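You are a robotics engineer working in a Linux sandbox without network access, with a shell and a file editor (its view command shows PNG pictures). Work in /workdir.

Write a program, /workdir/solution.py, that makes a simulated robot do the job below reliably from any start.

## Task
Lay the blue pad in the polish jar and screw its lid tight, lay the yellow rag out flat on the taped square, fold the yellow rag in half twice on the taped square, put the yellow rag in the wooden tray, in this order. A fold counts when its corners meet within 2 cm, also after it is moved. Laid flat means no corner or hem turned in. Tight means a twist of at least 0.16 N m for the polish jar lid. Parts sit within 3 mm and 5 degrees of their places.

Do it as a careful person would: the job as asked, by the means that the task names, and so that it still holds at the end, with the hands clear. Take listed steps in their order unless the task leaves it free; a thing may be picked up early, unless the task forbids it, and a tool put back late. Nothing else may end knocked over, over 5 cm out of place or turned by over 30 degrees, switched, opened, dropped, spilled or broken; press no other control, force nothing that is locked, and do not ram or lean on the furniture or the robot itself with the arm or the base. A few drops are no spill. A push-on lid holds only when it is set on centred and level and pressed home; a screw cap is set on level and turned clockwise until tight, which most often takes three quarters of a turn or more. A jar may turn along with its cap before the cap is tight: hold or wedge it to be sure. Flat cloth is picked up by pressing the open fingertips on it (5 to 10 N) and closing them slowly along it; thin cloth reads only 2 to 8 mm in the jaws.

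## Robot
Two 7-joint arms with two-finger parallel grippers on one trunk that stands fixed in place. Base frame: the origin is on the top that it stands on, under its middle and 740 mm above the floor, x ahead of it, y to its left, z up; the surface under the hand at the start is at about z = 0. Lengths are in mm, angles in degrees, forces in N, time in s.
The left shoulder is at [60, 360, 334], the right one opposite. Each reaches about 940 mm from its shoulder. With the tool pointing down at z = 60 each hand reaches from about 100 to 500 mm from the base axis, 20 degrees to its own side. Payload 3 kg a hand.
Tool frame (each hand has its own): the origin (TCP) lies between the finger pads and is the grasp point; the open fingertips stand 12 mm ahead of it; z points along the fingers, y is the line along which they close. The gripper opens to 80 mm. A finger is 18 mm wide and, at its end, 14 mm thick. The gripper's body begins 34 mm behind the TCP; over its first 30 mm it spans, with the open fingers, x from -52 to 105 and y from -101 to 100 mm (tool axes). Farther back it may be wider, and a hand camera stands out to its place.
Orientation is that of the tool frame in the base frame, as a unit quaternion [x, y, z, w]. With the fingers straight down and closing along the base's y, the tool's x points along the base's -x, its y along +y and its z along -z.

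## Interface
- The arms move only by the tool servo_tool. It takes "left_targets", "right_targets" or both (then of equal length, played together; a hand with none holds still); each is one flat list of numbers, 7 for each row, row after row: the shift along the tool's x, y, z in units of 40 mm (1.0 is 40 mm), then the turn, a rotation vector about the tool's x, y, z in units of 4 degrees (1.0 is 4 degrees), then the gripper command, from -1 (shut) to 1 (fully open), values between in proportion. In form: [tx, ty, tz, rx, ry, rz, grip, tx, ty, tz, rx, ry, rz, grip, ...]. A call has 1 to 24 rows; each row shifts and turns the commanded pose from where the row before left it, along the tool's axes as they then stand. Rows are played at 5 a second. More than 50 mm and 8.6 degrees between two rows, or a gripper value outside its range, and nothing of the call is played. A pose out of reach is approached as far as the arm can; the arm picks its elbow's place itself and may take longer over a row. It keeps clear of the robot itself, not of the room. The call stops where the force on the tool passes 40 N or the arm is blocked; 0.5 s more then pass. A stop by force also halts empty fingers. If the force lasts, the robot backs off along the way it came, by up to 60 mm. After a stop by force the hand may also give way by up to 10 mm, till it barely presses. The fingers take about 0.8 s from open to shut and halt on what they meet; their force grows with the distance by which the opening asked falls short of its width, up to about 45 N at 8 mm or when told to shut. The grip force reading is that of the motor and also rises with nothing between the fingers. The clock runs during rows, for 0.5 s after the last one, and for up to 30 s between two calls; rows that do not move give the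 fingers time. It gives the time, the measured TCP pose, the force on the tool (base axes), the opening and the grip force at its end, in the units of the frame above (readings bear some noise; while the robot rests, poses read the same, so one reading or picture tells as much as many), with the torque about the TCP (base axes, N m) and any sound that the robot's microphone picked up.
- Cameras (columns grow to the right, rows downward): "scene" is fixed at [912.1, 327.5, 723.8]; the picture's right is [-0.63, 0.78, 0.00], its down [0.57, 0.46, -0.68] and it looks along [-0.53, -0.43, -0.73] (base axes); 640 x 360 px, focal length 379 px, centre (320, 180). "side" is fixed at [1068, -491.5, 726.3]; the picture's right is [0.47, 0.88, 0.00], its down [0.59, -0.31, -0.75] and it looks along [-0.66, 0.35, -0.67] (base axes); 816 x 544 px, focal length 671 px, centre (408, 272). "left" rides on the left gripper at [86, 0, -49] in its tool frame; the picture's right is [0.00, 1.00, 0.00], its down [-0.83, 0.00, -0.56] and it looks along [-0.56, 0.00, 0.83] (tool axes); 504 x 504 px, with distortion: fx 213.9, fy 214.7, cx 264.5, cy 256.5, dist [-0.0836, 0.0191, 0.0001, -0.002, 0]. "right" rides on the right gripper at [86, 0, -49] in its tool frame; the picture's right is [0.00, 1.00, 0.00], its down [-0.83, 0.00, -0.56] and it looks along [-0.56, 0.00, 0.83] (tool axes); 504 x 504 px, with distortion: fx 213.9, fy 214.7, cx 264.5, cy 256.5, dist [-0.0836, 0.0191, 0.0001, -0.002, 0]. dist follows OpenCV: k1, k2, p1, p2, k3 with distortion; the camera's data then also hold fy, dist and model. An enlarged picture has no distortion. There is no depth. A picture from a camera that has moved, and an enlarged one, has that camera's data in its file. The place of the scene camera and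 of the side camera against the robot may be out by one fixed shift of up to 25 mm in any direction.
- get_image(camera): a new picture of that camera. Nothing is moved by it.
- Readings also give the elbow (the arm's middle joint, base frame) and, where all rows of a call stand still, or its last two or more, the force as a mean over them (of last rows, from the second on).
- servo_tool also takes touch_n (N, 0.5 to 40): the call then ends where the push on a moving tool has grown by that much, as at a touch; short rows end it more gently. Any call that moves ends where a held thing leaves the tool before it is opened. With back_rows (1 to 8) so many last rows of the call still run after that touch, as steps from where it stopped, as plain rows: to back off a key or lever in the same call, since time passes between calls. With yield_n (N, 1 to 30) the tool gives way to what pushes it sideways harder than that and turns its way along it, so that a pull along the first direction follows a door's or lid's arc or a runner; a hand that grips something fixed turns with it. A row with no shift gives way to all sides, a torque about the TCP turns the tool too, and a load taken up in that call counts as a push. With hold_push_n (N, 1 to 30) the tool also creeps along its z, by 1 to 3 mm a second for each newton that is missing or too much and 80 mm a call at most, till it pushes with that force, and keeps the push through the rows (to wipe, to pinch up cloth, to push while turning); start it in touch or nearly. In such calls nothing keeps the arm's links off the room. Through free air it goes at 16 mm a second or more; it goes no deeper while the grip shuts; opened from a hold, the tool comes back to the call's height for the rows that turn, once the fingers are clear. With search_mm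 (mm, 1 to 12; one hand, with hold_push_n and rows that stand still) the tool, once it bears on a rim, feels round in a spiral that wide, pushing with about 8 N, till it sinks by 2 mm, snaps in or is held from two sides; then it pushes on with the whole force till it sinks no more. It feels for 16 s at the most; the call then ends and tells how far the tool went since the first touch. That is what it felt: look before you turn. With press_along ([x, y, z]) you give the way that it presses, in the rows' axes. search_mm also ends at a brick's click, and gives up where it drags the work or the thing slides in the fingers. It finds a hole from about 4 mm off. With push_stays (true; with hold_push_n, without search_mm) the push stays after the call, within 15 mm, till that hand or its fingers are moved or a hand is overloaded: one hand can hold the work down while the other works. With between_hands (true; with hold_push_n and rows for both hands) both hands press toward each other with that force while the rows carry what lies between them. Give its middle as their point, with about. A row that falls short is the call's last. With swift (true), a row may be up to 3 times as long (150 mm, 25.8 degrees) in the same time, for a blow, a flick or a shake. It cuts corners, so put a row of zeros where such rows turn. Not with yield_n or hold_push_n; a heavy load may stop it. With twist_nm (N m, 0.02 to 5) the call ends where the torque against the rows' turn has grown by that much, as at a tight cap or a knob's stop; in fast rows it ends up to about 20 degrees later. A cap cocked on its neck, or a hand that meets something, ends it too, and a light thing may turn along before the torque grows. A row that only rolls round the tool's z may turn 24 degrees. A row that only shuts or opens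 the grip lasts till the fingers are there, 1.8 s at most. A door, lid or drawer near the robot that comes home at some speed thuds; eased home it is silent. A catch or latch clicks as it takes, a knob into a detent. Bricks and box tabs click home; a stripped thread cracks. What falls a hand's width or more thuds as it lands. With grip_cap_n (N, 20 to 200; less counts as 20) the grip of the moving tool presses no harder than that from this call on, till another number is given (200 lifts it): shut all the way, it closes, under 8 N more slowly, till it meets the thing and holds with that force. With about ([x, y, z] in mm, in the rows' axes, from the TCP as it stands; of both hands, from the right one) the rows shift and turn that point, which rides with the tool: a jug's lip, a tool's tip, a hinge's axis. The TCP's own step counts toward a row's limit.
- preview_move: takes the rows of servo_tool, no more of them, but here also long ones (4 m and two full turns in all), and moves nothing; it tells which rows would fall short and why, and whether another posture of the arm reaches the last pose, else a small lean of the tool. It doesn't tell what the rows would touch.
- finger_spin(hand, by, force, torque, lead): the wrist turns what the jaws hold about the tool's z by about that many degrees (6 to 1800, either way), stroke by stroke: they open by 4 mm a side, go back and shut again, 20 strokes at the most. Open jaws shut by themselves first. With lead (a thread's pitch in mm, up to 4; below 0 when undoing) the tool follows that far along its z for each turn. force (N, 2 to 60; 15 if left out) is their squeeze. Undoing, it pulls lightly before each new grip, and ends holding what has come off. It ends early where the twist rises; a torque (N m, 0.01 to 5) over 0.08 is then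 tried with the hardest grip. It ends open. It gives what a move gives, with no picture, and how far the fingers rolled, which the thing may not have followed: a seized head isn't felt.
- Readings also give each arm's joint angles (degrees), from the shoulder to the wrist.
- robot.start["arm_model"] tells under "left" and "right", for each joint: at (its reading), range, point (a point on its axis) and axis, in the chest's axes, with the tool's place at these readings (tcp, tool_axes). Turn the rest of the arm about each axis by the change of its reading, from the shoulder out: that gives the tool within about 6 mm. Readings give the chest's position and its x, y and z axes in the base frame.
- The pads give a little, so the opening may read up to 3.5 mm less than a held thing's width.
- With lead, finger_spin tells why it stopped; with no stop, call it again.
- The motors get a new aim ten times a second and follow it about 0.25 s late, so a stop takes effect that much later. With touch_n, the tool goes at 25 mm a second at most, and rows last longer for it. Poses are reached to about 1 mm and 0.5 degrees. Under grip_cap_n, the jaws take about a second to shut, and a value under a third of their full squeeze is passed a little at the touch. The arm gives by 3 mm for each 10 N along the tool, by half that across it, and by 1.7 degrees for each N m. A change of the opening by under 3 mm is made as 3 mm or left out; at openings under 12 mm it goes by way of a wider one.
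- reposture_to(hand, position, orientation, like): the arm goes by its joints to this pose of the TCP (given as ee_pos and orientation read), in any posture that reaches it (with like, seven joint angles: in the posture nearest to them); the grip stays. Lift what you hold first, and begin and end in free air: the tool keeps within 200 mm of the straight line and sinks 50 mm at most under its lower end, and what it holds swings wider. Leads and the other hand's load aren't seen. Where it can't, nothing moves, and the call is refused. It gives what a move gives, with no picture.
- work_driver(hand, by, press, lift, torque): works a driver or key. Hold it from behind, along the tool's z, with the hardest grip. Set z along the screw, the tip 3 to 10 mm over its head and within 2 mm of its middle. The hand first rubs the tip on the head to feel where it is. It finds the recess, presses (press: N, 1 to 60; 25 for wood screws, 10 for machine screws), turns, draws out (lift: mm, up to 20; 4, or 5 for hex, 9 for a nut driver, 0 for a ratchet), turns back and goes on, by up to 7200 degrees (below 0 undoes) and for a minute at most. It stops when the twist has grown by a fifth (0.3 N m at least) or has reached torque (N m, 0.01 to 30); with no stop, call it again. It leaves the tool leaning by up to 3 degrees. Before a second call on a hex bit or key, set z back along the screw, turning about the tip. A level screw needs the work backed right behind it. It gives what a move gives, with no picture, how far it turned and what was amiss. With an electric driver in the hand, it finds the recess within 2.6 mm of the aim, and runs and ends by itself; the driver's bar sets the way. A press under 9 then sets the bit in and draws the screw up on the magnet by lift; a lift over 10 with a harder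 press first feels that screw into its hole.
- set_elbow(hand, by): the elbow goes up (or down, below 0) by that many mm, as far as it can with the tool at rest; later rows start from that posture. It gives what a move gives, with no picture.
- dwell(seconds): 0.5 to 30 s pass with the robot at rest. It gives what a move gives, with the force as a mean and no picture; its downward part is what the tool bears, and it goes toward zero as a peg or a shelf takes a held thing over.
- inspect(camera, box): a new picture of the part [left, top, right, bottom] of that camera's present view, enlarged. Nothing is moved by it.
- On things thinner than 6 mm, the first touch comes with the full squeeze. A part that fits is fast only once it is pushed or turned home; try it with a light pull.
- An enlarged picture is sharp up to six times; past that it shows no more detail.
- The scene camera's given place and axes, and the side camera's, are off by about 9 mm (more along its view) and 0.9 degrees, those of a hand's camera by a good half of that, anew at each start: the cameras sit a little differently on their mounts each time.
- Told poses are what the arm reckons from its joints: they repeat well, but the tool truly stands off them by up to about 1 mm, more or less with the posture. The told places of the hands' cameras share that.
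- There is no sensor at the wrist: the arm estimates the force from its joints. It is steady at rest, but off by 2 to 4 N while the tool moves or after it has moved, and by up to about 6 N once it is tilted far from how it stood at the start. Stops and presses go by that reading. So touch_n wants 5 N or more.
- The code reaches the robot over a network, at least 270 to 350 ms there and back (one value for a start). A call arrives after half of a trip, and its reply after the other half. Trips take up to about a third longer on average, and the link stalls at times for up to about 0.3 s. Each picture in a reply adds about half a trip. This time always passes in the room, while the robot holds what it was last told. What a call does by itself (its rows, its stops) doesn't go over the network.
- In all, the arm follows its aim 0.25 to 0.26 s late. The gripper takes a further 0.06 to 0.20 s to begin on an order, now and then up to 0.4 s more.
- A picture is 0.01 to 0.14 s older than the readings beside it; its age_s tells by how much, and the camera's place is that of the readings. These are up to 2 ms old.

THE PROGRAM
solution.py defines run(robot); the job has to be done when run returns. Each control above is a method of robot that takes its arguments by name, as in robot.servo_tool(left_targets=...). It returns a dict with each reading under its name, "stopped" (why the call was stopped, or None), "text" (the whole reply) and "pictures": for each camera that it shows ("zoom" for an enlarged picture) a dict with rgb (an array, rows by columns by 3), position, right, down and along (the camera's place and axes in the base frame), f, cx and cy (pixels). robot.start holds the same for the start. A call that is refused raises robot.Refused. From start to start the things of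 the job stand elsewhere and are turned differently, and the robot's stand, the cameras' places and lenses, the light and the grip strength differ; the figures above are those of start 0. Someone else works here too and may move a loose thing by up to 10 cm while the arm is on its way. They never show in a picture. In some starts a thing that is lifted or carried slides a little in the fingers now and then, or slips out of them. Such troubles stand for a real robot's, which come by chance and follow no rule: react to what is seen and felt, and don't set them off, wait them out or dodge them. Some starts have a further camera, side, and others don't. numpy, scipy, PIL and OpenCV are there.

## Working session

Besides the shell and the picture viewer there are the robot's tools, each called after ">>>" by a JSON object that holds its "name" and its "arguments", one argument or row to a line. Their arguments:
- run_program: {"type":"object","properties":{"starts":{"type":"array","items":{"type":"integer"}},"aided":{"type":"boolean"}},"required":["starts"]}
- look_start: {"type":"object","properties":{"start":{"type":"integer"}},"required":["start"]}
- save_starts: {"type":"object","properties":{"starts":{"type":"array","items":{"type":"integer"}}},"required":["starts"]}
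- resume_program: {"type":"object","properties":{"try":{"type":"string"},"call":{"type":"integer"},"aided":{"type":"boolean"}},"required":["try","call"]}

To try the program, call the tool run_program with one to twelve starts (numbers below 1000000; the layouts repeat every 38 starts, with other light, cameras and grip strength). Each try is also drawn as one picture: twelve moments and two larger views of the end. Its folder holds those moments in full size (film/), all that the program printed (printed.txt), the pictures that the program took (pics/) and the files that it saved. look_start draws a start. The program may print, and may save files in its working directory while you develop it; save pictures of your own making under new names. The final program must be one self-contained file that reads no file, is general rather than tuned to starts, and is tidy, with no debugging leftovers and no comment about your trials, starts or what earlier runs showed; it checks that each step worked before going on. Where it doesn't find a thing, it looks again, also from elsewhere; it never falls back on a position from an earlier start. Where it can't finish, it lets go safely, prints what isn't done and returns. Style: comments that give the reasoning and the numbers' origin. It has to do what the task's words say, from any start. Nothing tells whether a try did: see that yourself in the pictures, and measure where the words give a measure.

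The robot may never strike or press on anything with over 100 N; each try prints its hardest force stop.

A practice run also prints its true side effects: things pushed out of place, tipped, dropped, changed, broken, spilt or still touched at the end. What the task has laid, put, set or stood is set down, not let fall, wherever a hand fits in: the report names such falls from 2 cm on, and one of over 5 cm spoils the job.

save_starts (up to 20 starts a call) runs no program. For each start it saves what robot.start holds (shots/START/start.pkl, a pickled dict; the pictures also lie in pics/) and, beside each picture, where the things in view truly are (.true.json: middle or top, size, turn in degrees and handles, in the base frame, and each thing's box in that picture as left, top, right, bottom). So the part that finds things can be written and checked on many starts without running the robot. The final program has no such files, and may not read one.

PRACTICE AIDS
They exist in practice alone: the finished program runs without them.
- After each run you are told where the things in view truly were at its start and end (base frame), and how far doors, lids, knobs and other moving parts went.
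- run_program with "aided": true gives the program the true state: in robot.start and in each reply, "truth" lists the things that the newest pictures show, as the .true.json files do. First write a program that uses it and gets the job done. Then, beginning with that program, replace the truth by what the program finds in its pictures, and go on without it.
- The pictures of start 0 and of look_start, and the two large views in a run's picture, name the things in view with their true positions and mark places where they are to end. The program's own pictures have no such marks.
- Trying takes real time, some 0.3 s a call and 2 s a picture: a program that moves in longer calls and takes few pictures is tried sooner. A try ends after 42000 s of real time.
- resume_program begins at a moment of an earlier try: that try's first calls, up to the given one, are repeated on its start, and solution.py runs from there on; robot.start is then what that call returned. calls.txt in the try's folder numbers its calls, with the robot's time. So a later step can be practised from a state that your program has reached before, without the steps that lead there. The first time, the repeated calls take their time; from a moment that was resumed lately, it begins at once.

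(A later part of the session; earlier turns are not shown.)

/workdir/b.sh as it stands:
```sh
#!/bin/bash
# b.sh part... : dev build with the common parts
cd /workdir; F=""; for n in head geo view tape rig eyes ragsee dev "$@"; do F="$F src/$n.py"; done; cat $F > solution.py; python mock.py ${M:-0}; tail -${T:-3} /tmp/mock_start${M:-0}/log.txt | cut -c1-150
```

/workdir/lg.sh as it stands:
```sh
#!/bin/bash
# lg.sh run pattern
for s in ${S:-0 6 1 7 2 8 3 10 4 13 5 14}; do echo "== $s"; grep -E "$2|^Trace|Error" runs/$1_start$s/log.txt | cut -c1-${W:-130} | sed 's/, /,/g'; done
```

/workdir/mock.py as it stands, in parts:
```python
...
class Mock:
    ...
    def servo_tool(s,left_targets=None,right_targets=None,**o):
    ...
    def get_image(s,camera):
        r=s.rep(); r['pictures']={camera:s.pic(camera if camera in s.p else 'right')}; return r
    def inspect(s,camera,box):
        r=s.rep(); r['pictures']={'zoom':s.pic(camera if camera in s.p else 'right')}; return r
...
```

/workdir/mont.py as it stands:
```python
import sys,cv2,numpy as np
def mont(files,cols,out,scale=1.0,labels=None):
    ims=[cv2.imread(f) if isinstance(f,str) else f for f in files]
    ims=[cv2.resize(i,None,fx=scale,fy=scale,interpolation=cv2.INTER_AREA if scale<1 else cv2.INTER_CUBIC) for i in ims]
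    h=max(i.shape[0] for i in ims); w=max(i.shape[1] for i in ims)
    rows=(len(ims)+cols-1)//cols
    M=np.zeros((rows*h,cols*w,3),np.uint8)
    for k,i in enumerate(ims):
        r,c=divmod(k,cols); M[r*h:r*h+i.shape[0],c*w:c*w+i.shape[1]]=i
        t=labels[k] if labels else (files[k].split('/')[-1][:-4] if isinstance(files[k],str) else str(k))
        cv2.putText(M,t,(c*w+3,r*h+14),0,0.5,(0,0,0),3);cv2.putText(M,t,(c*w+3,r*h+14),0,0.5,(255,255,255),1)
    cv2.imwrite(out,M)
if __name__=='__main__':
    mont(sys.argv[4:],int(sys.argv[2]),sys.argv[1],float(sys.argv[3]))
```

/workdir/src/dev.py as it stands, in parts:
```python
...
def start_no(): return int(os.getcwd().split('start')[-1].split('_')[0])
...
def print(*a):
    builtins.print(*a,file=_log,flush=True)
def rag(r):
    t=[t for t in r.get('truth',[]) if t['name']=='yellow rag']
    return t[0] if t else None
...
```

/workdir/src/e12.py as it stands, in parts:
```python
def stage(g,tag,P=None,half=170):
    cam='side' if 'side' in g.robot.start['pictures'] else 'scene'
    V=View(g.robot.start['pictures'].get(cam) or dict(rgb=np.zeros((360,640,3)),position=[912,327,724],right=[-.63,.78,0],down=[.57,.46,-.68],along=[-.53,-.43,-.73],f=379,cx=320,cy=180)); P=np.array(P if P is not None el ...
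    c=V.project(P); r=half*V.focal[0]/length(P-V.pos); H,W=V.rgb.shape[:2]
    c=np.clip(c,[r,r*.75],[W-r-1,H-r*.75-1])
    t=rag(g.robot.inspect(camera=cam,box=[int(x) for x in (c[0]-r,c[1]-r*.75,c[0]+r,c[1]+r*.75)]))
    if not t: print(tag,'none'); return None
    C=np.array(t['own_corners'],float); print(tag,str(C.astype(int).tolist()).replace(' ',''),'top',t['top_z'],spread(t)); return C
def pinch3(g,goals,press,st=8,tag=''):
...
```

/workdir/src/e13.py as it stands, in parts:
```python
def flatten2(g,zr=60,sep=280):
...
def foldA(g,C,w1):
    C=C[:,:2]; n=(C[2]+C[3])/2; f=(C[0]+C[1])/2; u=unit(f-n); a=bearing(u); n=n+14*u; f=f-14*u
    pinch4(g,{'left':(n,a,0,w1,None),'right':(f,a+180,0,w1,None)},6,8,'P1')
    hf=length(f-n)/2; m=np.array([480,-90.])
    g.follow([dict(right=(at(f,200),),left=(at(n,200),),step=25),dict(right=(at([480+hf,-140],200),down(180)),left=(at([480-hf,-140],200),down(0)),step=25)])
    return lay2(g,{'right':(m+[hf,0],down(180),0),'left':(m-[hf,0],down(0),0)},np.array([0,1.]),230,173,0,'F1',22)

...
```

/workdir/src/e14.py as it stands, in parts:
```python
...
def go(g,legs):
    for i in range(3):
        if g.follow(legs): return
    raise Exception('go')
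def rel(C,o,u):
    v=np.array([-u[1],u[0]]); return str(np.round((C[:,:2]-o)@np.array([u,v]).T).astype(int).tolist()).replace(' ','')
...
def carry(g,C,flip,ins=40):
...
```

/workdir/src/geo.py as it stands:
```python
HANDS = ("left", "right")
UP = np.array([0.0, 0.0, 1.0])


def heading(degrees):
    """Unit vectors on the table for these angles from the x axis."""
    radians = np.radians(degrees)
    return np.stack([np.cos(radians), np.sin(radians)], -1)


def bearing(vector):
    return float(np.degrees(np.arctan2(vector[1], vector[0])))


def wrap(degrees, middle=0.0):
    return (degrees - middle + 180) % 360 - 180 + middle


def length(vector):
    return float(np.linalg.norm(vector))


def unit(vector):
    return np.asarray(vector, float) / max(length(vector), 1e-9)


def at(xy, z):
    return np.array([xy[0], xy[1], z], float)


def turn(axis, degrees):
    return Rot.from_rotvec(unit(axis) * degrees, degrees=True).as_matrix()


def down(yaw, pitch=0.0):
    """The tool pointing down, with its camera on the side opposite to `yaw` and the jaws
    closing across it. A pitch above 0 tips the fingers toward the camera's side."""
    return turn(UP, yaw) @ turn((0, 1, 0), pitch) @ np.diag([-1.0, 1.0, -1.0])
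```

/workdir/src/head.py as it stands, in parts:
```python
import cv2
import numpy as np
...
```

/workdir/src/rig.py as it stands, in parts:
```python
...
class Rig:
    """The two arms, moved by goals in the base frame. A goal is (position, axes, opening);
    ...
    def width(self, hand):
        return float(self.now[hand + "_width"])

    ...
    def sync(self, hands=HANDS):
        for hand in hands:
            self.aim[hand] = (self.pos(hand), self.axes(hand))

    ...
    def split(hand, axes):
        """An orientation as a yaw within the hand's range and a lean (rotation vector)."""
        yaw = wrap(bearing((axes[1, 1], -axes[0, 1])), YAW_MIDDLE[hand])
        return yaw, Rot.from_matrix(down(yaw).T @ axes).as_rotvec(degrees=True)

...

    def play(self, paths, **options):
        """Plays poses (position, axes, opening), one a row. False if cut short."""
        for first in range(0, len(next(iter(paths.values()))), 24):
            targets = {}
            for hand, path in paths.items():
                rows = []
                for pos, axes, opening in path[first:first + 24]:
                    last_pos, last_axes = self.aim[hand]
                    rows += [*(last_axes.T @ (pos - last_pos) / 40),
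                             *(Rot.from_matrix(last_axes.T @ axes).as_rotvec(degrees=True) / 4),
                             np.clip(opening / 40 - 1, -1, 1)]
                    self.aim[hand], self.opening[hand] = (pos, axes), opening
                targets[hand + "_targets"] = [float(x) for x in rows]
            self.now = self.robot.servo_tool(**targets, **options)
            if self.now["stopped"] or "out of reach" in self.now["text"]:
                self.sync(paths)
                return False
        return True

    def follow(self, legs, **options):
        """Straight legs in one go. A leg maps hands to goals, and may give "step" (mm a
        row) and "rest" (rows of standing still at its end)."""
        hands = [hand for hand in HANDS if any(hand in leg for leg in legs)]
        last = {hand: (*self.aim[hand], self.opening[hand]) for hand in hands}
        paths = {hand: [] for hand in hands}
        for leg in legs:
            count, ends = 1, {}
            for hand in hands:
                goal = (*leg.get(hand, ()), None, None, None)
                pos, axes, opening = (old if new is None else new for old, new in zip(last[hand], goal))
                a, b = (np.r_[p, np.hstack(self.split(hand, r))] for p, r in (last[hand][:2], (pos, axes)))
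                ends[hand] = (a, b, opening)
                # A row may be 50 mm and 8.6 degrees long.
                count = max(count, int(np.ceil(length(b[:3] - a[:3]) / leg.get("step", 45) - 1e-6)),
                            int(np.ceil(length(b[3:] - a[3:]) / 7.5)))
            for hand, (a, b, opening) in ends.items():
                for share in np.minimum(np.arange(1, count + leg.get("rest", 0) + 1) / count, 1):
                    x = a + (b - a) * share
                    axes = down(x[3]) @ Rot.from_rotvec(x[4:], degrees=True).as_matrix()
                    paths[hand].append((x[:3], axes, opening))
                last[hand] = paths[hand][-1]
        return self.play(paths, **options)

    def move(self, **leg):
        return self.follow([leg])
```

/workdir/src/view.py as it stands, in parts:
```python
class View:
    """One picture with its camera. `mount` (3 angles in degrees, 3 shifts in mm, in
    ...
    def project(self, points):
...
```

```bash
cd /workdir; python - <<'E'
s=open('src/rig.py').read()
a=s.index('    def play('); b=s.index('    def follow(')
s=s[:a]+'''    def play(self, paths, **options):
        """Plays poses (position, axes, opening), one a row. False if cut short."""
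        first = 0
        while first < len(next(iter(paths.values()))):
            targets = {}
            for hand, path in paths.items():
                rows = []
                for pos, axes, opening in path[first:first + 24]:
                    last_pos, last_axes = self.aim[hand]
                    rows += [*(last_axes.T @ (pos - last_pos) / 40),
                             *(Rot.from_matrix(last_axes.T @ axes).as_rotvec(degrees=True) / 4),
                             np.clip(opening / 40 - 1, -1, 1)]
                    self.aim[hand], self.opening[hand] = (pos, axes), opening
                targets[hand + "_targets"] = [float(x) for x in rows]
            self.now = self.robot.servo_tool(**targets, **options)
            stop = self.now["stopped"] or ""
            if not stop and "out of reach" not in self.now["text"]:
                first += 24
                continue
            self.sync(paths)
            row = re.search(r"row (\\d+)", stop)
            if row:
                first += int(row.group(1)) - 1
                self.opening.update({hand: path[first][2] for hand, path in paths.items()})
            if not row or "left the tool" not in stop:
                return False
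            # Cloth that shifts in the jaws also sets this stop off, so the move is finished
            # (by a half step, as the arm lags) and the caller checks what is still held.
            paths = {hand: [((self.aim[hand][0] + path[first][0]) / 2,
                             halfway(self.aim[hand][1], path[first][1]), path[first][2])] + path[first:]
                     for hand, path in paths.items()}
            first = 0
        return True

'''+s[b:]
open('src/rig.py','w').write(s)
g=open('src/geo.py').read()
if 'halfway' not in g:
    g=g.replace('def down(','''def halfway(a, b):
    return a @ Rot.from_rotvec(Rot.from_matrix(a.T @ b).as_rotvec() / 2).as_matrix()


def down(''')
    open('src/geo.py','w').write(g)
h=open('src/head.py').read(); print(h)
if 'import re' not in h: open('src/head.py','w').write(h.replace('import cv2','import re\n\nimport cv2',1))
E
cat > src/e15.py <<'E'
def corners(g,cam='right'):
    return np.array(rag(g.robot.get_image(camera=cam))['own_corners'],float)
def offs(C,u):
    v=np.array([-u[1],u[0]]); D=(C[:,:2]-C[1,:2])@np.array([u,v]).T
    return 'u'+str(np.round(D[:,0]).astype(int).tolist()).replace(' ','')+' v'+str(np.round(D[:,1]).astype(int).tolist()).replace(' ','')+' max %d'%max(length(a-b) for a in C for b in C)
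def closeup(g,c,yaw=45,z0=0):
    g.move(right=(at(c,55+z0),down(yaw,-25),80))
    V=View(g.robot.get_image(camera='right')['pictures']['right']); p=V.project(at(c,4+z0))
    g.robot.inspect(camera='right',box=[int(x) for x in np.clip([p[0]-100,p[1]-110,p[0]+100,p[1]+90],0,503)])
def layfold(g,pr,pl,L,roll=30):
    hf=length(pr[:2]-pl[:2])/2; dz=pr[2]-pl[2]
    def leg(x,z,r=0,share=0,**k):
        R=turn((0,1,0),r)
        return dict(right=(np.array([x,-110-hf,z+dz*(1-share)]),R@down(90)),left=(np.array([x,-110+hf,z]),R@down(-90)),**k)
    x0=350; zend=max(24,100*np.sin(np.radians(roll))-34*np.cos(np.radians(roll))+12)
    g.follow([dict(right=(at(pr,L+25+dz),),left=(at(pl,L+25),),step=25),leg(x0+88,L+36,step=25,rest=3)])
    H=corners(g); print('  hang z',H[:,2].tolist(),'y',H[:,1].round().tolist())
    assert g.follow([leg(x0,L+28,step=48),leg(x0+35,L-5,step=49),leg(x0+80,L-26,step=49),leg(x0+L+32,zend+8,roll,1,step=25),leg(x0+L+60,zend,roll,1,step=12)]),'lay'
    p={k:g.aim[k][0] for k in HANDS}
    g.follow([dict({k:(None,None,30) for k in HANDS},rest=1),dict({k:(p[k]+[35,0,30],) for k in HANDS},step=15),dict(right=(p['right']+[30,-60,110],down(90)),left=(p['left']+[0,150,140],down(-90)))])
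    C=stage(g,'F2 free',[500,-110,20]); print('  F2',offs(C,np.array([1.,0]))); return C
def fold2b(g,C,wc,h,d,zc,ci=153,hi=14):
    u=unit(C[0]+C[1]-C[2]-C[3]); v=np.array([-u[1],u[0]]); a=bearing(v); bot=(C[1]+C[2])/2; bot=bot+u*((C.mean(0)-bot)@u)
    cre=bot+v*ci-2*u; hem=bot+v*hi
    go(g,[dict(right=(at(hem-v*60,130),down(a),80),left=(at(cre+v*60,130),down(a+180),wc))]); g.move(right=(at(hem,85),),left=(at(cre,60),))
    P=pinch3(g,{'left':(cre,a+180,0,wc,None)},5,8,'PC')
    q=length(cre-hem); pl=P['left'][0]; back=q-np.sqrt(q*q-(h*.8)**2)
    def rep(tag):
        K=corners(g); print(' ',tag,'gather T %d B %d'%(376-length(K[0]-K[3]),372-length(K[1]-K[2])),rel(K,bot,u)); return K
    for dd in (0,d/2,d):
        g.follow([dict(left=(pl+at(v*dd,h),),right=(at(hem+v*(back+dd),85),),step=8,rest=1)]); K=rep('pull %d'%dd)
    pl=pl+at(v*d,h); hem=hem+v*(back+d); hem=hem+u*((K[:,:2].mean(0)-hem)@u)
    g.follow([dict(right=(at(hem,zc),),step=15,rest=1)]); g.robot.get_image(camera='right')
    g.follow([dict(right=(None,None,w)) for w in (60,40,24,0)]); rep('clamp w%.1f'%g.width('right'))
    pr=at(hem-v*back*.8,zc+25); pl=at(pl,zc+25)
    g.follow([dict(right=(pr,),left=(pl,),step=10,rest=1)]); rep('up')
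    return layfold(g,pr,pl,153)
E
cat > src/m21.py <<'E'
def main(robot):
    g=Rig(robot); s=start_no()
    k=[0,1,2,3,4,5,6,7,8,10,13,14].index(s); h,d=[(20,30),(20,60),(45,30),(45,60),(30,100),(70,60)][k%6]; zc=(20,28)[k//6]
    print('VAR h',h,'d',d,'zc',zc)
    C=foldA(g,flatten2(g),40)[:,:2]
    if max(length(C[0]-C[1]),length(C[2]-C[3]))>30: return
    C=fold2b(g,C,80,h,d,zc)
    if np.ptp(C[:,:2],axis=0).max()<50 or 'mock' in os.getcwd():
        closeup(g,C[:,:2].mean(0)); g.move(right=(at(C[:,:2].mean(0),120),down(70)))
        carry(g,C,0,50)
E
./b.sh e10 e12 e13 e14 e15 m21
```

```text
import cv2
import numpy as np
from scipy import ndimage
from scipy.optimize import least_squares
from scipy.spatial.transform import Rotation as Rot


mock ok 59 calls 110 s
P3 [[660,-200,1],[660,-195,1],[300,-195,1],[300,-200,1]] top 62.0 [5, 5, 360, 360, 360, 360]
T hang [[660,-200,1],[660,-195,1],[300,-195,1],[300,-200,1]] top 62.0 [5, 5, 360, 360, 360, 360]
TRAY [[-311,78],[-316,77],[-272,-280],[-267,-280]] [1, 1, 1, 1] 62.0 [5, 5, 360, 360, 360, 360]
```

>>> {"name": "run_program", "arguments": {
  "starts": [0,1,2,3,4,5,6,7,8,10,13,14],
  "aided": true
}}

```text
start 0: the program ran to its end; ended at 146 s after 59 calls; force stops 0; side effects: none; picture: runs/030_start0/film.png
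truly, at the start (base frame, mm): polish jar middle [467.0, 188.0, 38.0], turned 161.0 degrees; blue polish pad middle [542.0, 163.0, 20.0], turned 161.0 degrees; polish jar lid middle [649.0, 168.0, 16.0], turned 90.0 degrees; yellow rag middle [472.0, -135.0, 19.0], its own corners [[579.0, -167.0, 1.0], [546.0, -86.0, 1.0], [496.0, -42.0, 24.0], [334.0, -226.0, 2.0]], 29% lying open; taped square top [480.0, -140.0, 0.0], turned 90.0 degrees; wooden tray top [545.0, -499.0, 6.0], turned 83.0 degrees; polish board middle [542.0, 163.0, 6.0], turned 161.0 degrees; wooden tray middle [545.0, -499.0, 20.0], turned 83.0 degrees
truly, at the end (base frame, mm): polish jar middle [467.0, 188.0, 38.0], turned 161.0 degrees; blue polish pad middle [542.0, 163.0, 20.0], turned 161.0 degrees; polish jar lid middle [649.0, 168.0, 16.0], turned 90.0 degrees; yellow rag middle [552.0, -488.0, 11.0], its own corners [[510.0, -390.0, 7.0], [514.0, -381.0, 23.0], [501.0, -380.0, 30.0], [468.0, -404.0, 9.0]], 28% lying open; taped square top [480.0, -140.0, 0.0], turned 90.0 degrees; wooden tray top [545.0, -499.0, 6.0], turned 83.0 degrees; polish board middle [542.0, 163.0, 6.0], turned 161.0 degrees; wooden tray middle [545.0, -499.0, 20.0], turned 83.0 degrees

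start 1: the program ran to its end; ended at 112 s after 44 calls; force stops 0; side effects: none; picture: runs/030_start1/film.png
truly, at the start (base frame, mm): polish jar middle [427.0, 193.0, 38.0], turned 164.0 degrees; blue polish pad middle [635.0, 179.0, 15.0], turned 50.0 degrees; polish jar lid middle [605.0, 108.0, 15.0], turned 114.0 degrees; yellow rag middle [472.0, -135.0, 19.0], its own corners [[579.0, -167.0, 1.0], [546.0, -86.0, 1.0], [496.0, -42.0, 24.0], [334.0, -226.0, 2.0]], 29% lying open; taped square top [480.0, -140.0, 0.0], turned 90.0 degrees; wooden tray top [479.0, -508.0, 6.0], turned 102.0 degrees; polish board middle [504.0, 171.0, 6.0], turned 164.0 degrees; wooden tray middle [479.0, -508.0, 20.0], turned 102.0 degrees
truly, at the end (base frame, mm): polish jar middle [427.0, 193.0, 38.0], turned 164.0 degrees; blue polish pad middle [635.0, 179.0, 15.0], turned 50.0 degrees; polish jar lid middle [605.0, 108.0, 15.0], turned 114.0 degrees; yellow rag middle [506.0, -123.0, 8.0], its own corners [[412.0, -171.0, 1.0], [409.0, -189.0, 1.0], [440.0, -225.0, 1.0], [454.0, -229.0, 7.0]], 25% lying open; taped square top [480.0, -140.0, 0.0], turned 90.0 degrees; wooden tray top [479.0, -508.0, 6.0], turned 102.0 degrees; polish board middle [504.0, 171.0, 6.0], turned 164.0 degrees; wooden tray middle [479.0, -508.0, 20.0], turned 102.0 degrees

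start 2: the program ran to its end; ended at 108 s after 44 calls; force stops 0; side effects: none; picture: runs/030_start2/film.png
truly, at the start (base frame, mm): polish jar middle [461.0, 175.0, 38.0], turned 174.0 degrees; blue polish pad middle [541.0, 166.0, 20.0], turned 174.0 degrees; polish jar lid middle [622.0, 178.0, 19.0], turned -51.0 degrees; yellow rag middle [472.0, -135.0, 19.0], its own corners [[579.0, -167.0, 1.0], [546.0, -86.0, 1.0], [496.0, -42.0, 24.0], [334.0, -226.0, 2.0]], 29% lying open; taped square top [480.0, -140.0, 0.0], turned 90.0 degrees; wooden tray top [473.0, -491.0, 6.0], turned 90.0 degrees; polish board middle [541.0, 166.0, 6.0], turned 174.0 degrees; wooden tray middle [473.0, -491.0, 20.0], turned 90.0 degrees
truly, at the end (base frame, mm): polish jar middle [461.0, 175.0, 38.0], turned 174.0 degrees; blue polish pad middle [541.0, 166.0, 20.0], turned 174.0 degrees; polish jar lid middle [622.0, 178.0, 19.0], turned -51.0 degrees; yellow rag middle [506.0, -122.0, 7.0], its own corners [[435.0, -203.0, 3.0], [430.0, -135.0, 1.0], [422.0, -209.0, 5.0], [431.0, -211.0, 13.0]], 26% lying open; taped square top [480.0, -140.0, 0.0], turned 90.0 degrees; wooden tray top [473.0, -491.0, 6.0], turned 90.0 degrees; polish board middle [541.0, 166.0, 6.0], turned 174.0 degrees; wooden tray middle [473.0, -491.0, 20.0], turned 90.0 degrees

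start 3: the program ran to its end; ended at 159 s after 64 calls; force stops 0; side effects: none; picture: runs/030_start3/film.png
truly, at the start (base frame, mm): polish jar middle [451.0, 167.0, 38.0], turned 174.0 degrees; blue polish pad middle [530.0, 159.0, 20.0], turned 174.0 degrees; polish jar lid middle [632.0, 188.0, 16.0], turned -35.0 degrees; yellow rag middle [472.0, -135.0, 19.0], its own corners [[579.0, -167.0, 1.0], [546.0, -86.0, 1.0], [496.0, -42.0, 24.0], [334.0, -226.0, 2.0]], 29% lying open; taped square top [480.0, -140.0, 0.0], turned 90.0 degrees; wooden tray top [524.0, -503.0, 6.0], turned 92.0 degrees; polish board middle [530.0, 159.0, 6.0], turned 174.0 degrees; wooden tray middle [524.0, -503.0, 20.0], turned 92.0 degrees
truly, at the end (base frame, mm): polish jar middle [451.0, 167.0, 38.0], turned 174.0 degrees; blue polish pad middle [530.0, 159.0, 20.0], turned 174.0 degrees; polish jar lid middle [632.0, 188.0, 16.0], turned -35.0 degrees; yellow rag middle [511.0, -500.0, 15.0], its own corners [[496.0, -430.0, 7.0], [415.0, -435.0, 17.0], [451.0, -409.0, 19.0], [449.0, -428.0, 30.0]], 26% lying open; taped square top [480.0, -140.0, 0.0], turned 90.0 degrees; wooden tray top [524.0, -503.0, 6.0], turned 92.0 degrees; polish board middle [530.0, 159.0, 6.0], turned 174.0 degrees; wooden tray middle [524.0, -503.0, 20.0], turned 92.0 degrees

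start 4: the program ran to its end; ended at 139 s after 59 calls; force stops 0; side effects: none; picture: runs/030_start4/film.png
truly, at the start (base frame, mm): polish jar middle [424.0, 187.0, 38.0], turned 173.0 degrees; blue polish pad middle [504.0, 177.0, 20.0], turned 173.0 degrees; polish jar lid middle [605.0, 199.0, 17.0], turned -16.0 degrees; yellow rag middle [472.0, -135.0, 19.0], its own corners [[579.0, -167.0, 1.0], [546.0, -86.0, 1.0], [496.0, -42.0, 24.0], [334.0, -226.0, 2.0]], 29% lying open; taped square top [480.0, -140.0, 0.0], turned 90.0 degrees; wooden tray top [534.0, -507.0, 6.0], turned 85.0 degrees; polish board middle [504.0, 177.0, 6.0], turned 173.0 degrees; wooden tray middle [534.0, -507.0, 20.0], turned 85.0 degrees
truly, at the end (base frame, mm): polish jar middle [424.0, 187.0, 38.0], turned 173.0 degrees; blue polish pad middle [504.0, 177.0, 20.0], turned 173.0 degrees; polish jar lid middle [605.0, 199.0, 17.0], turned -16.0 degrees; yellow rag middle [536.0, -478.0, 14.0], its own corners [[465.0, -388.0, 13.0], [457.0, -389.0, 19.0], [426.0, -432.0, 27.0], [432.0, -459.0, 12.0]], 27% lying open; taped square top [480.0, -140.0, 0.0], turned 90.0 degrees; wooden tray top [534.0, -507.0, 6.0], turned 85.0 degrees; polish board middle [504.0, 177.0, 6.0], turned 173.0 degrees; wooden tray middle [534.0, -507.0, 20.0], turned 85.0 degrees

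start 5: the program ran to its end; ended at 128 s after 50 calls; force stops 2, the hardest at 40 N; side effects: none; picture: runs/030_start5/film.png
truly, at the start (base frame, mm): polish jar middle [460.0, 180.0, 38.0], turned 164.0 degrees; blue polish pad middle [537.0, 157.0, 20.0], turned 164.0 degrees; polish jar lid middle [650.0, 158.0, 15.0], turned -65.0 degrees; yellow rag middle [472.0, -135.0, 19.0], its own corners [[579.0, -167.0, 1.0], [546.0, -86.0, 1.0], [496.0, -42.0, 24.0], [334.0, -226.0, 2.0]], 29% lying open; taped square top [480.0, -140.0, 0.0], turned 90.0 degrees; wooden tray top [474.0, -490.0, 6.0], turned 93.0 degrees; polish board middle [537.0, 157.0, 6.0], turned 164.0 degrees; wooden tray middle [474.0, -490.0, 20.0], turned 93.0 degrees
truly, at the end (base frame, mm): polish jar middle [460.0, 180.0, 38.0], turned 164.0 degrees; blue polish pad middle [537.0, 157.0, 20.0], turned 164.0 degrees; polish jar lid middle [650.0, 158.0, 15.0], turned -65.0 degrees; yellow rag middle [509.0, -129.0, 12.0], its own corners [[484.0, -207.0, 2.0], [444.0, -211.0, 1.0], [456.0, -223.0, 3.0], [430.0, -197.0, 5.0]], 23% lying open; taped square top [480.0, -140.0, 0.0], turned 90.0 degrees; wooden tray top [474.0, -490.0, 6.0], turned 93.0 degrees; polish board middle [537.0, 157.0, 6.0], turned 164.0 degrees; wooden tray middle [474.0, -490.0, 20.0], turned 93.0 degrees

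start 6: the program ran to its end; ended at 135 s after 59 calls; force stops 0; side effects: none; picture: runs/030_start6/film.png
truly, at the start (base frame, mm): polish jar middle [465.0, 148.0, 38.0], turned -163.0 degrees; blue polish pad middle [541.0, 171.0, 20.0], turned -163.0 degrees; polish jar lid middle [646.0, 196.0, 19.0], turned 62.0 degrees; yellow rag middle [472.0, -135.0, 19.0], its own corners [[579.0, -167.0, 1.0], [546.0, -86.0, 1.0], [496.0, -42.0, 24.0], [334.0, -226.0, 2.0]], 29% lying open; taped square top [480.0, -140.0, 0.0], turned 90.0 degrees; wooden tray top [526.0, -499.0, 6.0], turned 98.0 degrees; polish board middle [541.0, 171.0, 6.0], turned -163.0 degrees; wooden tray middle [526.0, -499.0, 20.0], turned 98.0 degrees
truly, at the end (base frame, mm): polish jar middle [465.0, 148.0, 38.0], turned -163.0 degrees; blue polish pad middle [541.0, 171.0, 20.0], turned -163.0 degrees; polish jar lid middle [646.0, 196.0, 19.0], turned 62.0 degrees; yellow rag middle [531.0, -496.0, 11.0], its own corners [[460.0, -394.0, 7.0], [464.0, -397.0, 9.0], [476.0, -392.0, 19.0], [455.0, -417.0, 12.0]], 26% lying open; taped square top [480.0, -140.0, 0.0], turned 90.0 degrees; wooden tray top [526.0, -499.0, 6.0], turned 98.0 degrees; polish board middle [541.0, 171.0, 6.0], turned -163.0 degrees; wooden tray middle [526.0, -499.0, 20.0], turned 98.0 degrees

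start 7: the program ran to its end; ended at 110 s after 44 calls; force stops 0; side effects: none; picture: runs/030_start7/film.png
truly, at the start (base frame, mm): polish jar middle [433.0, 179.0, 38.0], turned 180.0 degrees; blue polish pad middle [513.0, 178.0, 20.0], turned 180.0 degrees; polish jar lid middle [633.0, 178.0, 18.0], turned -163.0 degrees; yellow rag middle [472.0, -135.0, 19.0], its own corners [[579.0, -167.0, 1.0], [546.0, -86.0, 1.0], [496.0, -42.0, 24.0], [334.0, -226.0, 2.0]], 29% lying open; taped square top [480.0, -140.0, 0.0], turned 90.0 degrees; wooden tray top [570.0, -493.0, 6.0], turned 87.0 degrees; polish board middle [513.0, 178.0, 6.0], turned 180.0 degrees; wooden tray middle [570.0, -493.0, 20.0], turned 87.0 degrees
truly, at the end (base frame, mm): polish jar middle [433.0, 179.0, 38.0], turned 180.0 degrees; blue polish pad middle [513.0, 178.0, 20.0], turned 180.0 degrees; polish jar lid middle [633.0, 178.0, 18.0], turned -163.0 degrees; yellow rag middle [485.0, -125.0, 10.0], its own corners [[407.0, -228.0, 1.0], [405.0, -218.0, 2.0], [388.0, -147.0, 1.0], [388.0, -174.0, 22.0]], 27% lying open; taped square top [480.0, -140.0, 0.0], turned 90.0 degrees; wooden tray top [570.0, -493.0, 6.0], turned 87.0 degrees; polish board middle [513.0, 178.0, 6.0], turned 180.0 degrees; wooden tray middle [570.0, -493.0, 20.0], turned 87.0 degrees

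start 8: the program ran to its end; ended at 112 s after 44 calls; force stops 0; side effects: none; picture: runs/030_start8/film.png
truly, at the start (base frame, mm): polish jar middle [427.0, 191.0, 38.0], turned 173.0 degrees; blue polish pad middle [506.0, 181.0, 20.0], turned 173.0 degrees; polish jar lid middle [618.0, 124.0, 14.0], turned 142.0 degrees; yellow rag middle [472.0, -135.0, 19.0], its own corners [[579.0, -167.0, 1.0], [546.0, -86.0, 1.0], [496.0, -42.0, 24.0], [334.0, -226.0, 2.0]], 29% lying open; taped square top [480.0, -140.0, 0.0], turned 90.0 degrees; wooden tray top [561.0, -490.0, 6.0], turned 86.0 degrees; polish board middle [506.0, 181.0, 6.0], turned 173.0 degrees; wooden tray middle [561.0, -490.0, 20.0], turned 86.0 degrees
truly, at the end (base frame, mm): polish jar middle [427.0, 191.0, 38.0], turned 173.0 degrees; blue polish pad middle [506.0, 181.0, 20.0], turned 173.0 degrees; polish jar lid middle [618.0, 124.0, 14.0], turned 142.0 degrees; yellow rag middle [502.0, -125.0, 7.0], its own corners [[432.0, -208.0, 1.0], [385.0, -156.0, 1.0], [419.0, -211.0, 1.0], [428.0, -216.0, 9.0]], 26% lying open; taped square top [480.0, -140.0, 0.0], turned 90.0 degrees; wooden tray top [561.0, -490.0, 6.0], turned 86.0 degrees; polish board middle [506.0, 181.0, 6.0], turned 173.0 degrees; wooden tray middle [561.0, -490.0, 20.0], turned 86.0 degrees

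start 10: the program ran to its end; ended at 137 s after 59 calls; force stops 0; side effects: none; picture: runs/030_start10/film.png
truly, at the start (base frame, mm): polish jar middle [503.0, 168.0, 38.0], turned -175.0 degrees; blue polish pad middle [583.0, 175.0, 20.0], turned -175.0 degrees; polish jar lid middle [662.0, 182.0, 19.0], turned -175.0 degrees; yellow rag middle [472.0, -135.0, 19.0], its own corners [[579.0, -167.0, 1.0], [546.0, -86.0, 1.0], [496.0, -42.0, 24.0], [334.0, -226.0, 2.0]], 29% lying open; taped square top [480.0, -140.0, 0.0], turned 90.0 degrees; wooden tray top [567.0, -492.0, 6.0], turned 91.0 degrees; polish board middle [583.0, 175.0, 6.0], turned -175.0 degrees; wooden tray middle [567.0, -492.0, 20.0], turned 91.0 degrees
truly, at the end (base frame, mm): polish jar middle [503.0, 168.0, 38.0], turned -175.0 degrees; blue polish pad middle [583.0, 175.0, 20.0], turned -175.0 degrees; polish jar lid middle [662.0, 182.0, 19.0], turned -175.0 degrees; yellow rag middle [582.0, -444.0, 24.0], its own corners [[529.0, -379.0, 41.0], [613.0, -334.0, 1.0], [577.0, -340.0, 27.0], [551.0, -389.0, 38.0]], 22% lying open; taped square top [480.0, -140.0, 0.0], turned 90.0 degrees; wooden tray top [567.0, -492.0, 6.0], turned 91.0 degrees; wooden tray middle [567.0, -492.0, 20.0], turned 91.0 degrees; polish board middle [583.0, 175.0, 6.0], turned -175.0 degrees

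start 13: the program ran to its end; ended at 137 s after 60 calls; force stops 0; side effects: none; picture: runs/030_start13/film.png
truly, at the start (base frame, mm): polish jar middle [629.0, 94.0, 33.0], turned 82.0 degrees; blue polish pad middle [534.0, 183.0, 20.0], turned 163.0 degrees; polish jar lid middle [662.0, 181.0, 14.0], turned -101.0 degrees; yellow rag middle [472.0, -135.0, 19.0], its own corners [[579.0, -167.0, 1.0], [546.0, -86.0, 1.0], [496.0, -42.0, 24.0], [334.0, -226.0, 2.0]], 29% lying open; taped square top [480.0, -140.0, 0.0], turned 90.0 degrees; wooden tray top [498.0, -505.0, 6.0], turned 80.0 degrees; polish board middle [534.0, 183.0, 6.0], turned 163.0 degrees; wooden tray middle [498.0, -505.0, 20.0], turned 80.0 degrees
truly, at the end (base frame, mm): polish jar middle [629.0, 94.0, 33.0], turned 82.0 degrees; blue polish pad middle [534.0, 183.0, 20.0], turned 163.0 degrees; polish jar lid middle [662.0, 181.0, 14.0], turned -101.0 degrees; yellow rag middle [494.0, -502.0, 12.0], its own corners [[456.0, -383.0, 14.0], [455.0, -395.0, 12.0], [455.0, -391.0, 13.0], [425.0, -413.0, 11.0]], 27% lying open; taped square top [480.0, -140.0, 0.0], turned 90.0 degrees; wooden tray top [498.0, -505.0, 6.0], turned 80.0 degrees; polish board middle [534.0, 183.0, 6.0], turned 163.0 degrees; wooden tray middle [498.0, -505.0, 20.0], turned 80.0 degrees

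start 14: the program ran to its end; ended at 105 s after 44 calls; force stops 0; side effects: none; picture: runs/030_start14/film.png
truly, at the start (base frame, mm): polish jar middle [446.0, 176.0, 38.0], turned 172.0 degrees; blue polish pad middle [526.0, 166.0, 20.0], turned 172.0 degrees; polish jar lid middle [610.0, 171.0, 19.0], turned 82.0 degrees; yellow rag middle [472.0, -135.0, 19.0], its own corners [[579.0, -167.0, 1.0], [546.0, -86.0, 1.0], [496.0, -42.0, 24.0], [334.0, -226.0, 2.0]], 29% lying open; taped square top [480.0, -140.0, 0.0], turned 90.0 degrees; wooden tray top [477.0, -493.0, 6.0], turned 93.0 degrees; polish board middle [526.0, 166.0, 6.0], turned 172.0 degrees; wooden tray middle [477.0, -493.0, 20.0], turned 93.0 degrees
truly, at the end (base frame, mm): polish jar middle [446.0, 176.0, 38.0], turned 172.0 degrees; blue polish pad middle [526.0, 166.0, 20.0], turned 172.0 degrees; polish jar lid middle [610.0, 171.0, 19.0], turned 82.0 degrees; yellow rag middle [513.0, -126.0, 8.0], its own corners [[425.0, -186.0, 1.0], [400.0, -169.0, 1.0], [441.0, -213.0, 1.0], [450.0, -224.0, 1.0]], 27% lying open; taped square top [480.0, -140.0, 0.0], turned 90.0 degrees; wooden tray top [477.0, -493.0, 6.0], turned 93.0 degrees; polish board middle [526.0, 166.0, 6.0], turned 172.0 degrees; wooden tray middle [477.0, -493.0, 20.0], turned 93.0 degrees
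```

```bash
cd /workdir; S="0 1 2 3 4 5 6 7 8 10 13 14" W=100 ./lg.sh 030 "VAR|pull [1-9]|clamp|hang z|  F2 |TRAY|cut"
```

```text
== 0
VAR h 20 d 30 zc 20
  pull 15 gather T 37 B 38 [[175,22],[168,25],[-165,31],[-163,27]]
  pull 30 gather T 54 B 54 [[165,22],[159,26],[-158,34],[-156,30]]
  clamp w6.0 gather T 92 B 80 [[153,18],[148,22],[-143,25],[-130,17]]
  hang z [22.0,24.0,17.0,37.0] y [-191.0,-192.0,-194.0,-205.0]
  F2 u[6,0,-13,4] v[-5,0,-11,-23] max 23
TRAY [[-104,-48],[-113,-45],[-113,-58],[-85,-88]] [7.0,23.0,30.0,9.0] 35.0 [19,46,44,15,27,5
== 1
VAR h 20 d 60 zc 20
  pull 30 gather T 70 B 66 [[153,31],[150,34],[-155,33],[-152,29]]
  pull 60 gather T 110 B 104 [[133,42],[130,45],[-137,45],[-132,41]]
  clamp w6.4 gather T 133 B 117 [[135,46],[133,49],[-121,36],[-107,31]]
  hang z [22.0,24.0,52.0,71.0] y [-172.0,-189.0,-218.0,-224.0]
  F2 u[3,0,31,45] v[18,0,-36,-40] max 71
== 2
VAR h 45 d 30 zc 20
  pull 15 gather T 49 B 48 [[166,26],[161,30],[-162,39],[-160,33]]
  pull 30 gather T 67 B 65 [[157,30],[153,34],[-153,44],[-151,38]]
  clamp w5.1 gather T 119 B 89 [[129,14],[152,34],[-130,31],[-127,27]]
  hang z [48.0,4.0,42.0,53.0] y [-210.0,-170.0,-210.0,-204.0]
  F2 u[5,0,-8,1] v[-68,0,-74,-76] max 76
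== 3
VAR h 45 d 60 zc 20
  pull 30 gather T 29 B 46 [[182,10],[155,18],[-169,50],[-162,46]]
  pull 60 gather T 42 B 59 [[169,23],[142,33],[-167,78],[-161,74]]
  clamp w7.5 gather T 58 B 63 [[160,21],[140,35],[-165,78],[-154,70]]
  hang z [13.0,8.0,1.0,16.0] y [-228.0,-199.0,-181.0,-189.0]
  F2 u[3,0,-6,3] v[-17,0,27,16] max 44
TRAY [[-74,-25],[-72,-107],[-96,-70],[-78,-72]] [7.0,17.0,19.0,30.0] 43.0 [82,22,52,44,51,37
== 4
VAR h 30 d 100 zc 20
  pull 50 gather T 103 B 92 [[138,42],[139,44],[-140,38],[-134,35]]
  pull 100 gather T 145 B 132 [[114,72],[116,75],[-123,74],[-116,71]]
  clamp w6.5 gather T 208 B 155 [[84,65],[107,74],[-109,69],[-83,64]]
  hang z [51.0,48.0,62.0,86.0] y [-208.0,-211.0,-227.0,-228.0]
  F2 u[11,0,14,38] v[-5,0,-26,-30] max 48
TRAY [[-113,-79],[-111,-87],[-65,-114],[-39,-106]] [13.0,19.0,27.0,12.0] 54.0 [10,31,78,54,60
== 5
VAR h 70 d 60 zc 20
    cut 12 stopped in row 3 (right hand): the force on the tool passed its limit at 40 N (the readin
    cut 20 stopped in row 4 (right hand): the force on the tool passed its limit at 40 N (the readin
  pull 30 gather T 99 B 96 [[143,35],[145,40],[-130,32],[-132,55]]
  pull 60 gather T 126 B 123 [[129,48],[132,53],[-116,51],[-119,74]]
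  clamp w5.0 gather T 136 B 139 [[135,60],[134,64],[-98,61],[-103,84]]
  hang z [48.0,45.0,69.0,64.0] y [-208.0,-192.0,-212.0,-200.0]
  F2 u[40,0,12,-14] v[4,0,-12,14] max 55
== 6
VAR h 20 d 30 zc 28
  pull 15 gather T 35 B 33 [[178,20],[172,24],[-166,29],[-162,24]]
  pull 30 gather T 50 B 46 [[171,19],[167,24],[-158,33],[-154,28]]
  clamp w3.7 gather T 83 B 64 [[150,11],[151,16],[-156,33],[-142,20]]
  hang z [19.0,12.0,5.0,29.0] y [-196.0,-186.0,-182.0,-203.0]
  F2 u[18,0,-12,8] v[-14,0,-5,-25] max 31
TRAY [[-113,-51],[-110,-47],[-113,-35],[-91,-59]] [7.0,9.0,19.0,12.0] 42.0 [5,33,24,16,20,22
== 7
VAR h 20 d 60 zc 28
  pull 30 gather T 34 B 35 [[177,19],[170,24],[-166,41],[-164,36]]
  pull 60 gather T 51 B 50 [[166,17],[160,22],[-159,61],[-156,57]]
  clamp w6.2 gather T 74 B 72 [[152,14],[146,20],[-151,56],[-147,52]]
  hang z [18.0,21.0,1.0,8.0] y [-230.0,-223.0,-156.0,-179.0]
  F2 u[2,0,-17,-17] v[-10,0,71,44] max 83
== 8
VAR h 45 d 30 zc 28
  pull 15 gather T 42 B 42 [[171,29],[166,33],[-163,41],[-162,32]]
  pull 30 gather T 59 B 58 [[162,32],[158,37],[-155,46],[-154,38]]
  clamp w7.4 gather T 114 B 83 [[134,15],[158,37],[-130,32],[-127,24]]
  hang z [43.0,1.0,34.0,45.0] y [-209.0,-166.0,-204.0,-196.0]
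  F2 u[47,0,34,43] v[-52,0,-55,-60] max 74
== 10
VAR h 45 d 60 zc 28
  pull 30 gather T 67 B 67 [[160,35],[155,39],[-150,41],[-148,35]]
  pull 60 gather T 97 B 92 [[147,51],[144,54],[-135,57],[-131,52]]
  clamp w10.5 gather T 120 B 103 [[139,51],[143,56],[-125,55],[-116,49]]
  hang z [42.0,8.0,33.0,47.0] y [-199.0,-183.0,-204.0,-209.0]
  F2 u[5,0,-11,4] v[-22,0,-31,-33] max 33
TRAY [[-114,-36],[-157,49],[-152,13],[-103,-14]] [41.0,1.0,27.0,38.0] 62.0 [103,57,24,45,63,
== 13
VAR h 30 d 100 zc 28
  pull 50 gather T 82 B 77 [[153,26],[151,30],[-143,41],[-140,35]]
  pull 100 gather T 91 B 86 [[145,67],[143,71],[-142,90],[-139,84]]
  clamp w4.1 gather T 106 B 90 [[141,68],[139,72],[-142,90],[-128,80]]
  hang z [18.0,15.0,14.0,44.0] y [-191.0,-190.0,-192.0,-205.0]
  F2 u[7,0,-6,22] v[-3,0,-15,-37] max 43
TRAY [[-113,-63],[-101,-61],[-105,-62],[-78,-88]] [14.0,12.0,13.0,11.0] 43.0 [12,37,43,4,8,3
== 14
VAR h 70 d 60 zc 28
  pull 30 gather T 94 B 91 [[142,42],[141,46],[-139,50],[-139,43]]
  pull 60 gather T 124 B 119 [[127,58],[128,62],[-124,65],[-124,58]]
  clamp w4.4 gather T 134 B 123 [[132,68],[138,72],[-110,64],[-109,59]]
  hang z [30.0,18.0,63.0,67.0] y [-188.0,-176.0,-207.0,-198.0]
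  F2 u[25,0,41,50] v[-17,0,-44,-55] max 74
```

```bash
cd /workdir; cat > pm.py <<'E'
import sys,glob,cv2
from mont import mont
# pm.py run starts(comma) kind idx(comma) cols scale [crop l,t,r,b]
run,S,kind,idx,cols,sc=sys.argv[1:7]; crop=[int(x) for x in sys.argv[7].split(',')] if len(sys.argv)>7 else None
F=[];L=[]
for s in S.split(','):
    fs=[f for f in sorted(glob.glob(f'runs/{run}_start{s}/pics/*_{kind}.png')) if '/000_' not in f]
    for i in idx.split(','):
        try: f=fs[int(i)]
        except IndexError: continue
        im=cv2.imread(f)
        if crop: im=im[crop[1]:crop[3],crop[0]:crop[2]]
        F.append(im); L.append(f's{s} '+f.split('/')[-1][:3])
mont(F,int(cols),'/tmp/a.png',float(sc),L)
E
python pm.py 030 0,2,1,10,6 right 0,2,3,4,5 5 0.66 40,200,480,470
```

```text
(no output)
```

View /tmp/a.png

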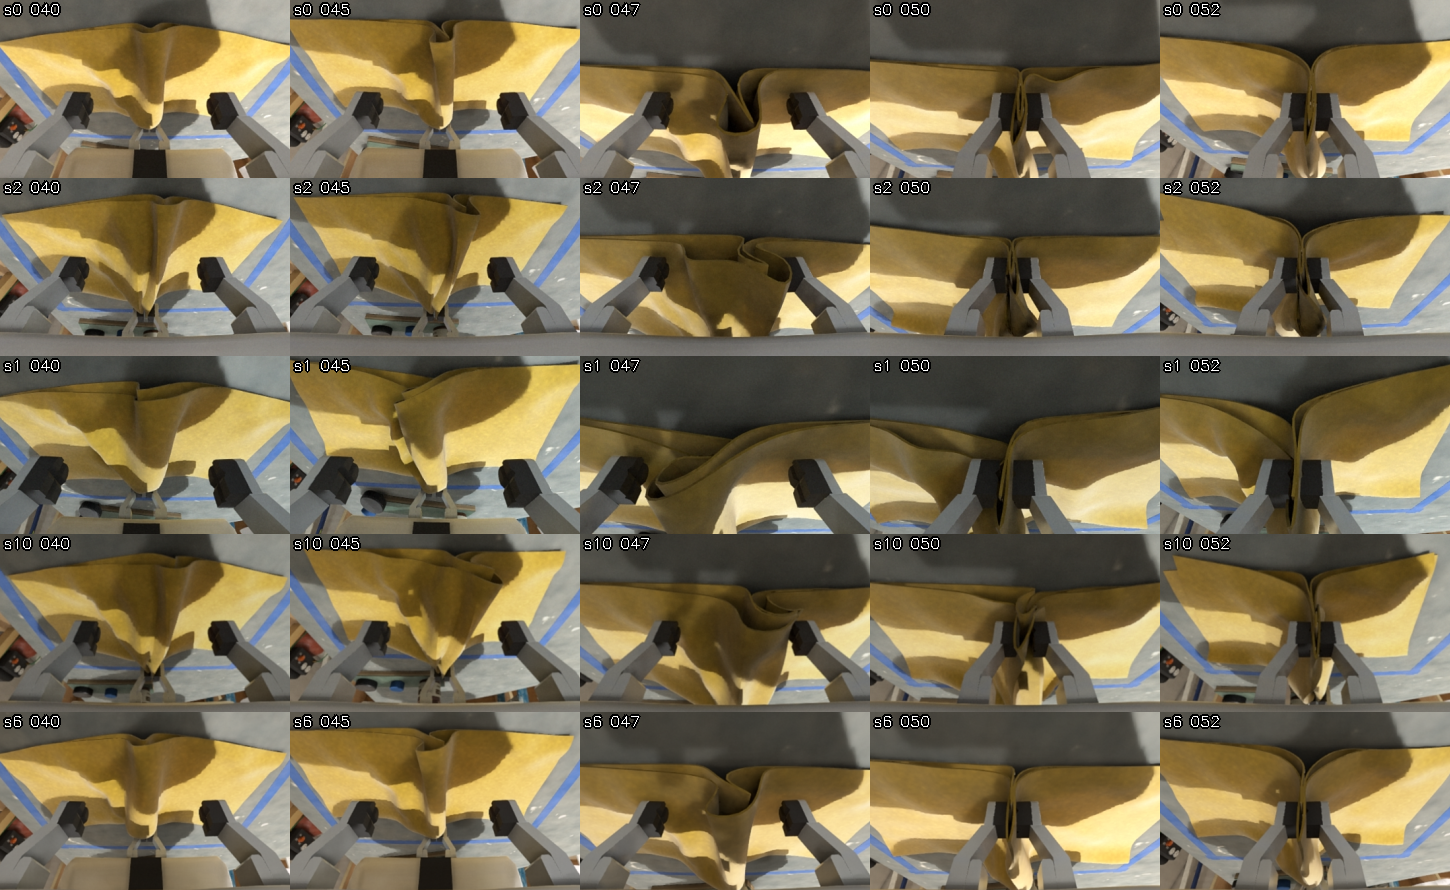

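```bash
cd /workdir; S="0 1 2 3 4 5 6 7 8 10 13 14" W=100 ./lg.sh 030 "F1 hang|pull 0|PC held" | paste - - - - | sed 's/top [0-9.]* \[[0-9,]*\]//; s/gather//; s/\t */ /g' | cut -c1-190; python - <<'E'
import cv2,glob
from mont import mont
F=[]
for s in (0,6,13): 
    z=sorted(glob.glob(f'runs/030_start{s}/pics/*zoom*.png')); print(s,[x.split('/')[-1] for x in z][-5:])
    F.append(cv2.resize(cv2.imread(z[-3]),(480,480)))
for s in (7,3,6):
    f=[f for f in sorted(glob.glob(f'runs/030_start{s}/pics/*_right.png'))][3]; F.append(cv2.resize(cv2.imread(f)[200:470,40:480],(480,295)))
mont(F,3,'/tmp/a.png')
E
```

```text
== 0 F1 hang [[673,-237,30],[661,-212,33],[298,-219,28],[298,-236,28]] top 196.0 [28,17,375,363,375, PC held l w2.8 pull 0  T 18 B 20 [[183,24],[176,27],[-175,28],[-174,24]]
== 1 F1 hang [[670,-246,31],[660,-215,34],[295,-223,31],[297,-244,31]] top 198.0 [33,21,373,365,376, PC held l w5.6 pull 0  T 28 B 26 [[173,27],[169,29],[-177,30],[-174,25]]
== 2 F1 hang [[671,-242,30],[660,-212,33],[295,-219,29],[301,-253,29]] top 196.0 [32,35,370,365,377, PC held l w5.9 pull 0  T 31 B 31 [[174,24],[169,27],[-171,35],[-170,30]]
== 3 F1 hang [[687,-259,53],[633,-198,27],[305,-226,28],[316,-257,30]] top 195.0 [86,33,372,329,384, PC held l w1.5 pull 0  T 9 B 27 [[194,10],[165,12],[-178,34],[-171,28]]
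== 4 F1 hang [[671,-241,30],[662,-213,33],[295,-218,28],[298,-232,29]] top 197.0 [30,14,373,367,377, PC held l w3.1 pull 0  T 36 B 27 [[170,33],[170,36],[-174,31],[-169,26]]
== 5 F1 hang [[671,-239,29],[666,-205,36],[303,-227,19],[296,-233,47]] top 197.0 [35,29,375,364,368, PC held l w3.4 pull 0  T 63 B 54 [[161,32],[163,38],[-154,28],[-151,50]]
== 6 F1 hang [[672,-244,31],[663,-215,33],[296,-218,28],[300,-240,27]] top 197.0 [30,22,372,367,377, PC held l w1.9 pull 0  T 21 B 21 [[182,23],[175,27],[-175,27],[-172,21]]
== 7 F1 hang [[672,-241,30],[661,-213,33],[296,-221,29],[299,-249,29]] top 196.0 [30,28,373,365,377, PC held l w1.8 pull 0  T 16 B 18 [[182,28],[175,31],[-178,32],[-177,27]]
== 8 F1 hang [[672,-237,30],[660,-209,34],[296,-218,31],[298,-235,28]] top 197.0 [31,17,374,364,376, PC held l w5.3 pull 0  T 24 B 26 [[179,27],[173,30],[-172,37],[-172,29]]
== 10 F1 hang [[672,-241,31],[661,-212,34],[297,-216,29],[300,-240,29]] top 197.0 [31,24,372,364,376, PC held l w3.4 pull 0  T 31 B 32 [[176,27],[170,30],[-169,33],[-168,27]]
== 13 F1 hang [[673,-236,30],[660,-208,34],[298,-219,31],[302,-241,29]] top 196.0 [31,22,371,362,375, PC held l w2.2 pull 0  T 22 B 24 [[182,23],[175,27],[-173,30],[-171,23]]
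== 14 F1 hang [[671,-237,32],[658,-207,35],[297,-228,34],[297,-239,31]] top 198.0 [33,11,374,362,374, PC held l w3.3 pull 0  T 53 B 56 [[164,35],[158,39],[-157,45],[-158,38]]
0 ['030_zoom.png', '059_zoom.png', '062_zoom.png', '070_zoom.png', '072_zoom.png']
6 ['030_zoom.png', '059_zoom.png', '062_zoom.png', '070_zoom.png', '073_zoom.png']
13 ['030_zoom.png', '059_zoom.png', '062_zoom.png', '070_zoom.png', '074_zoom.png']
```

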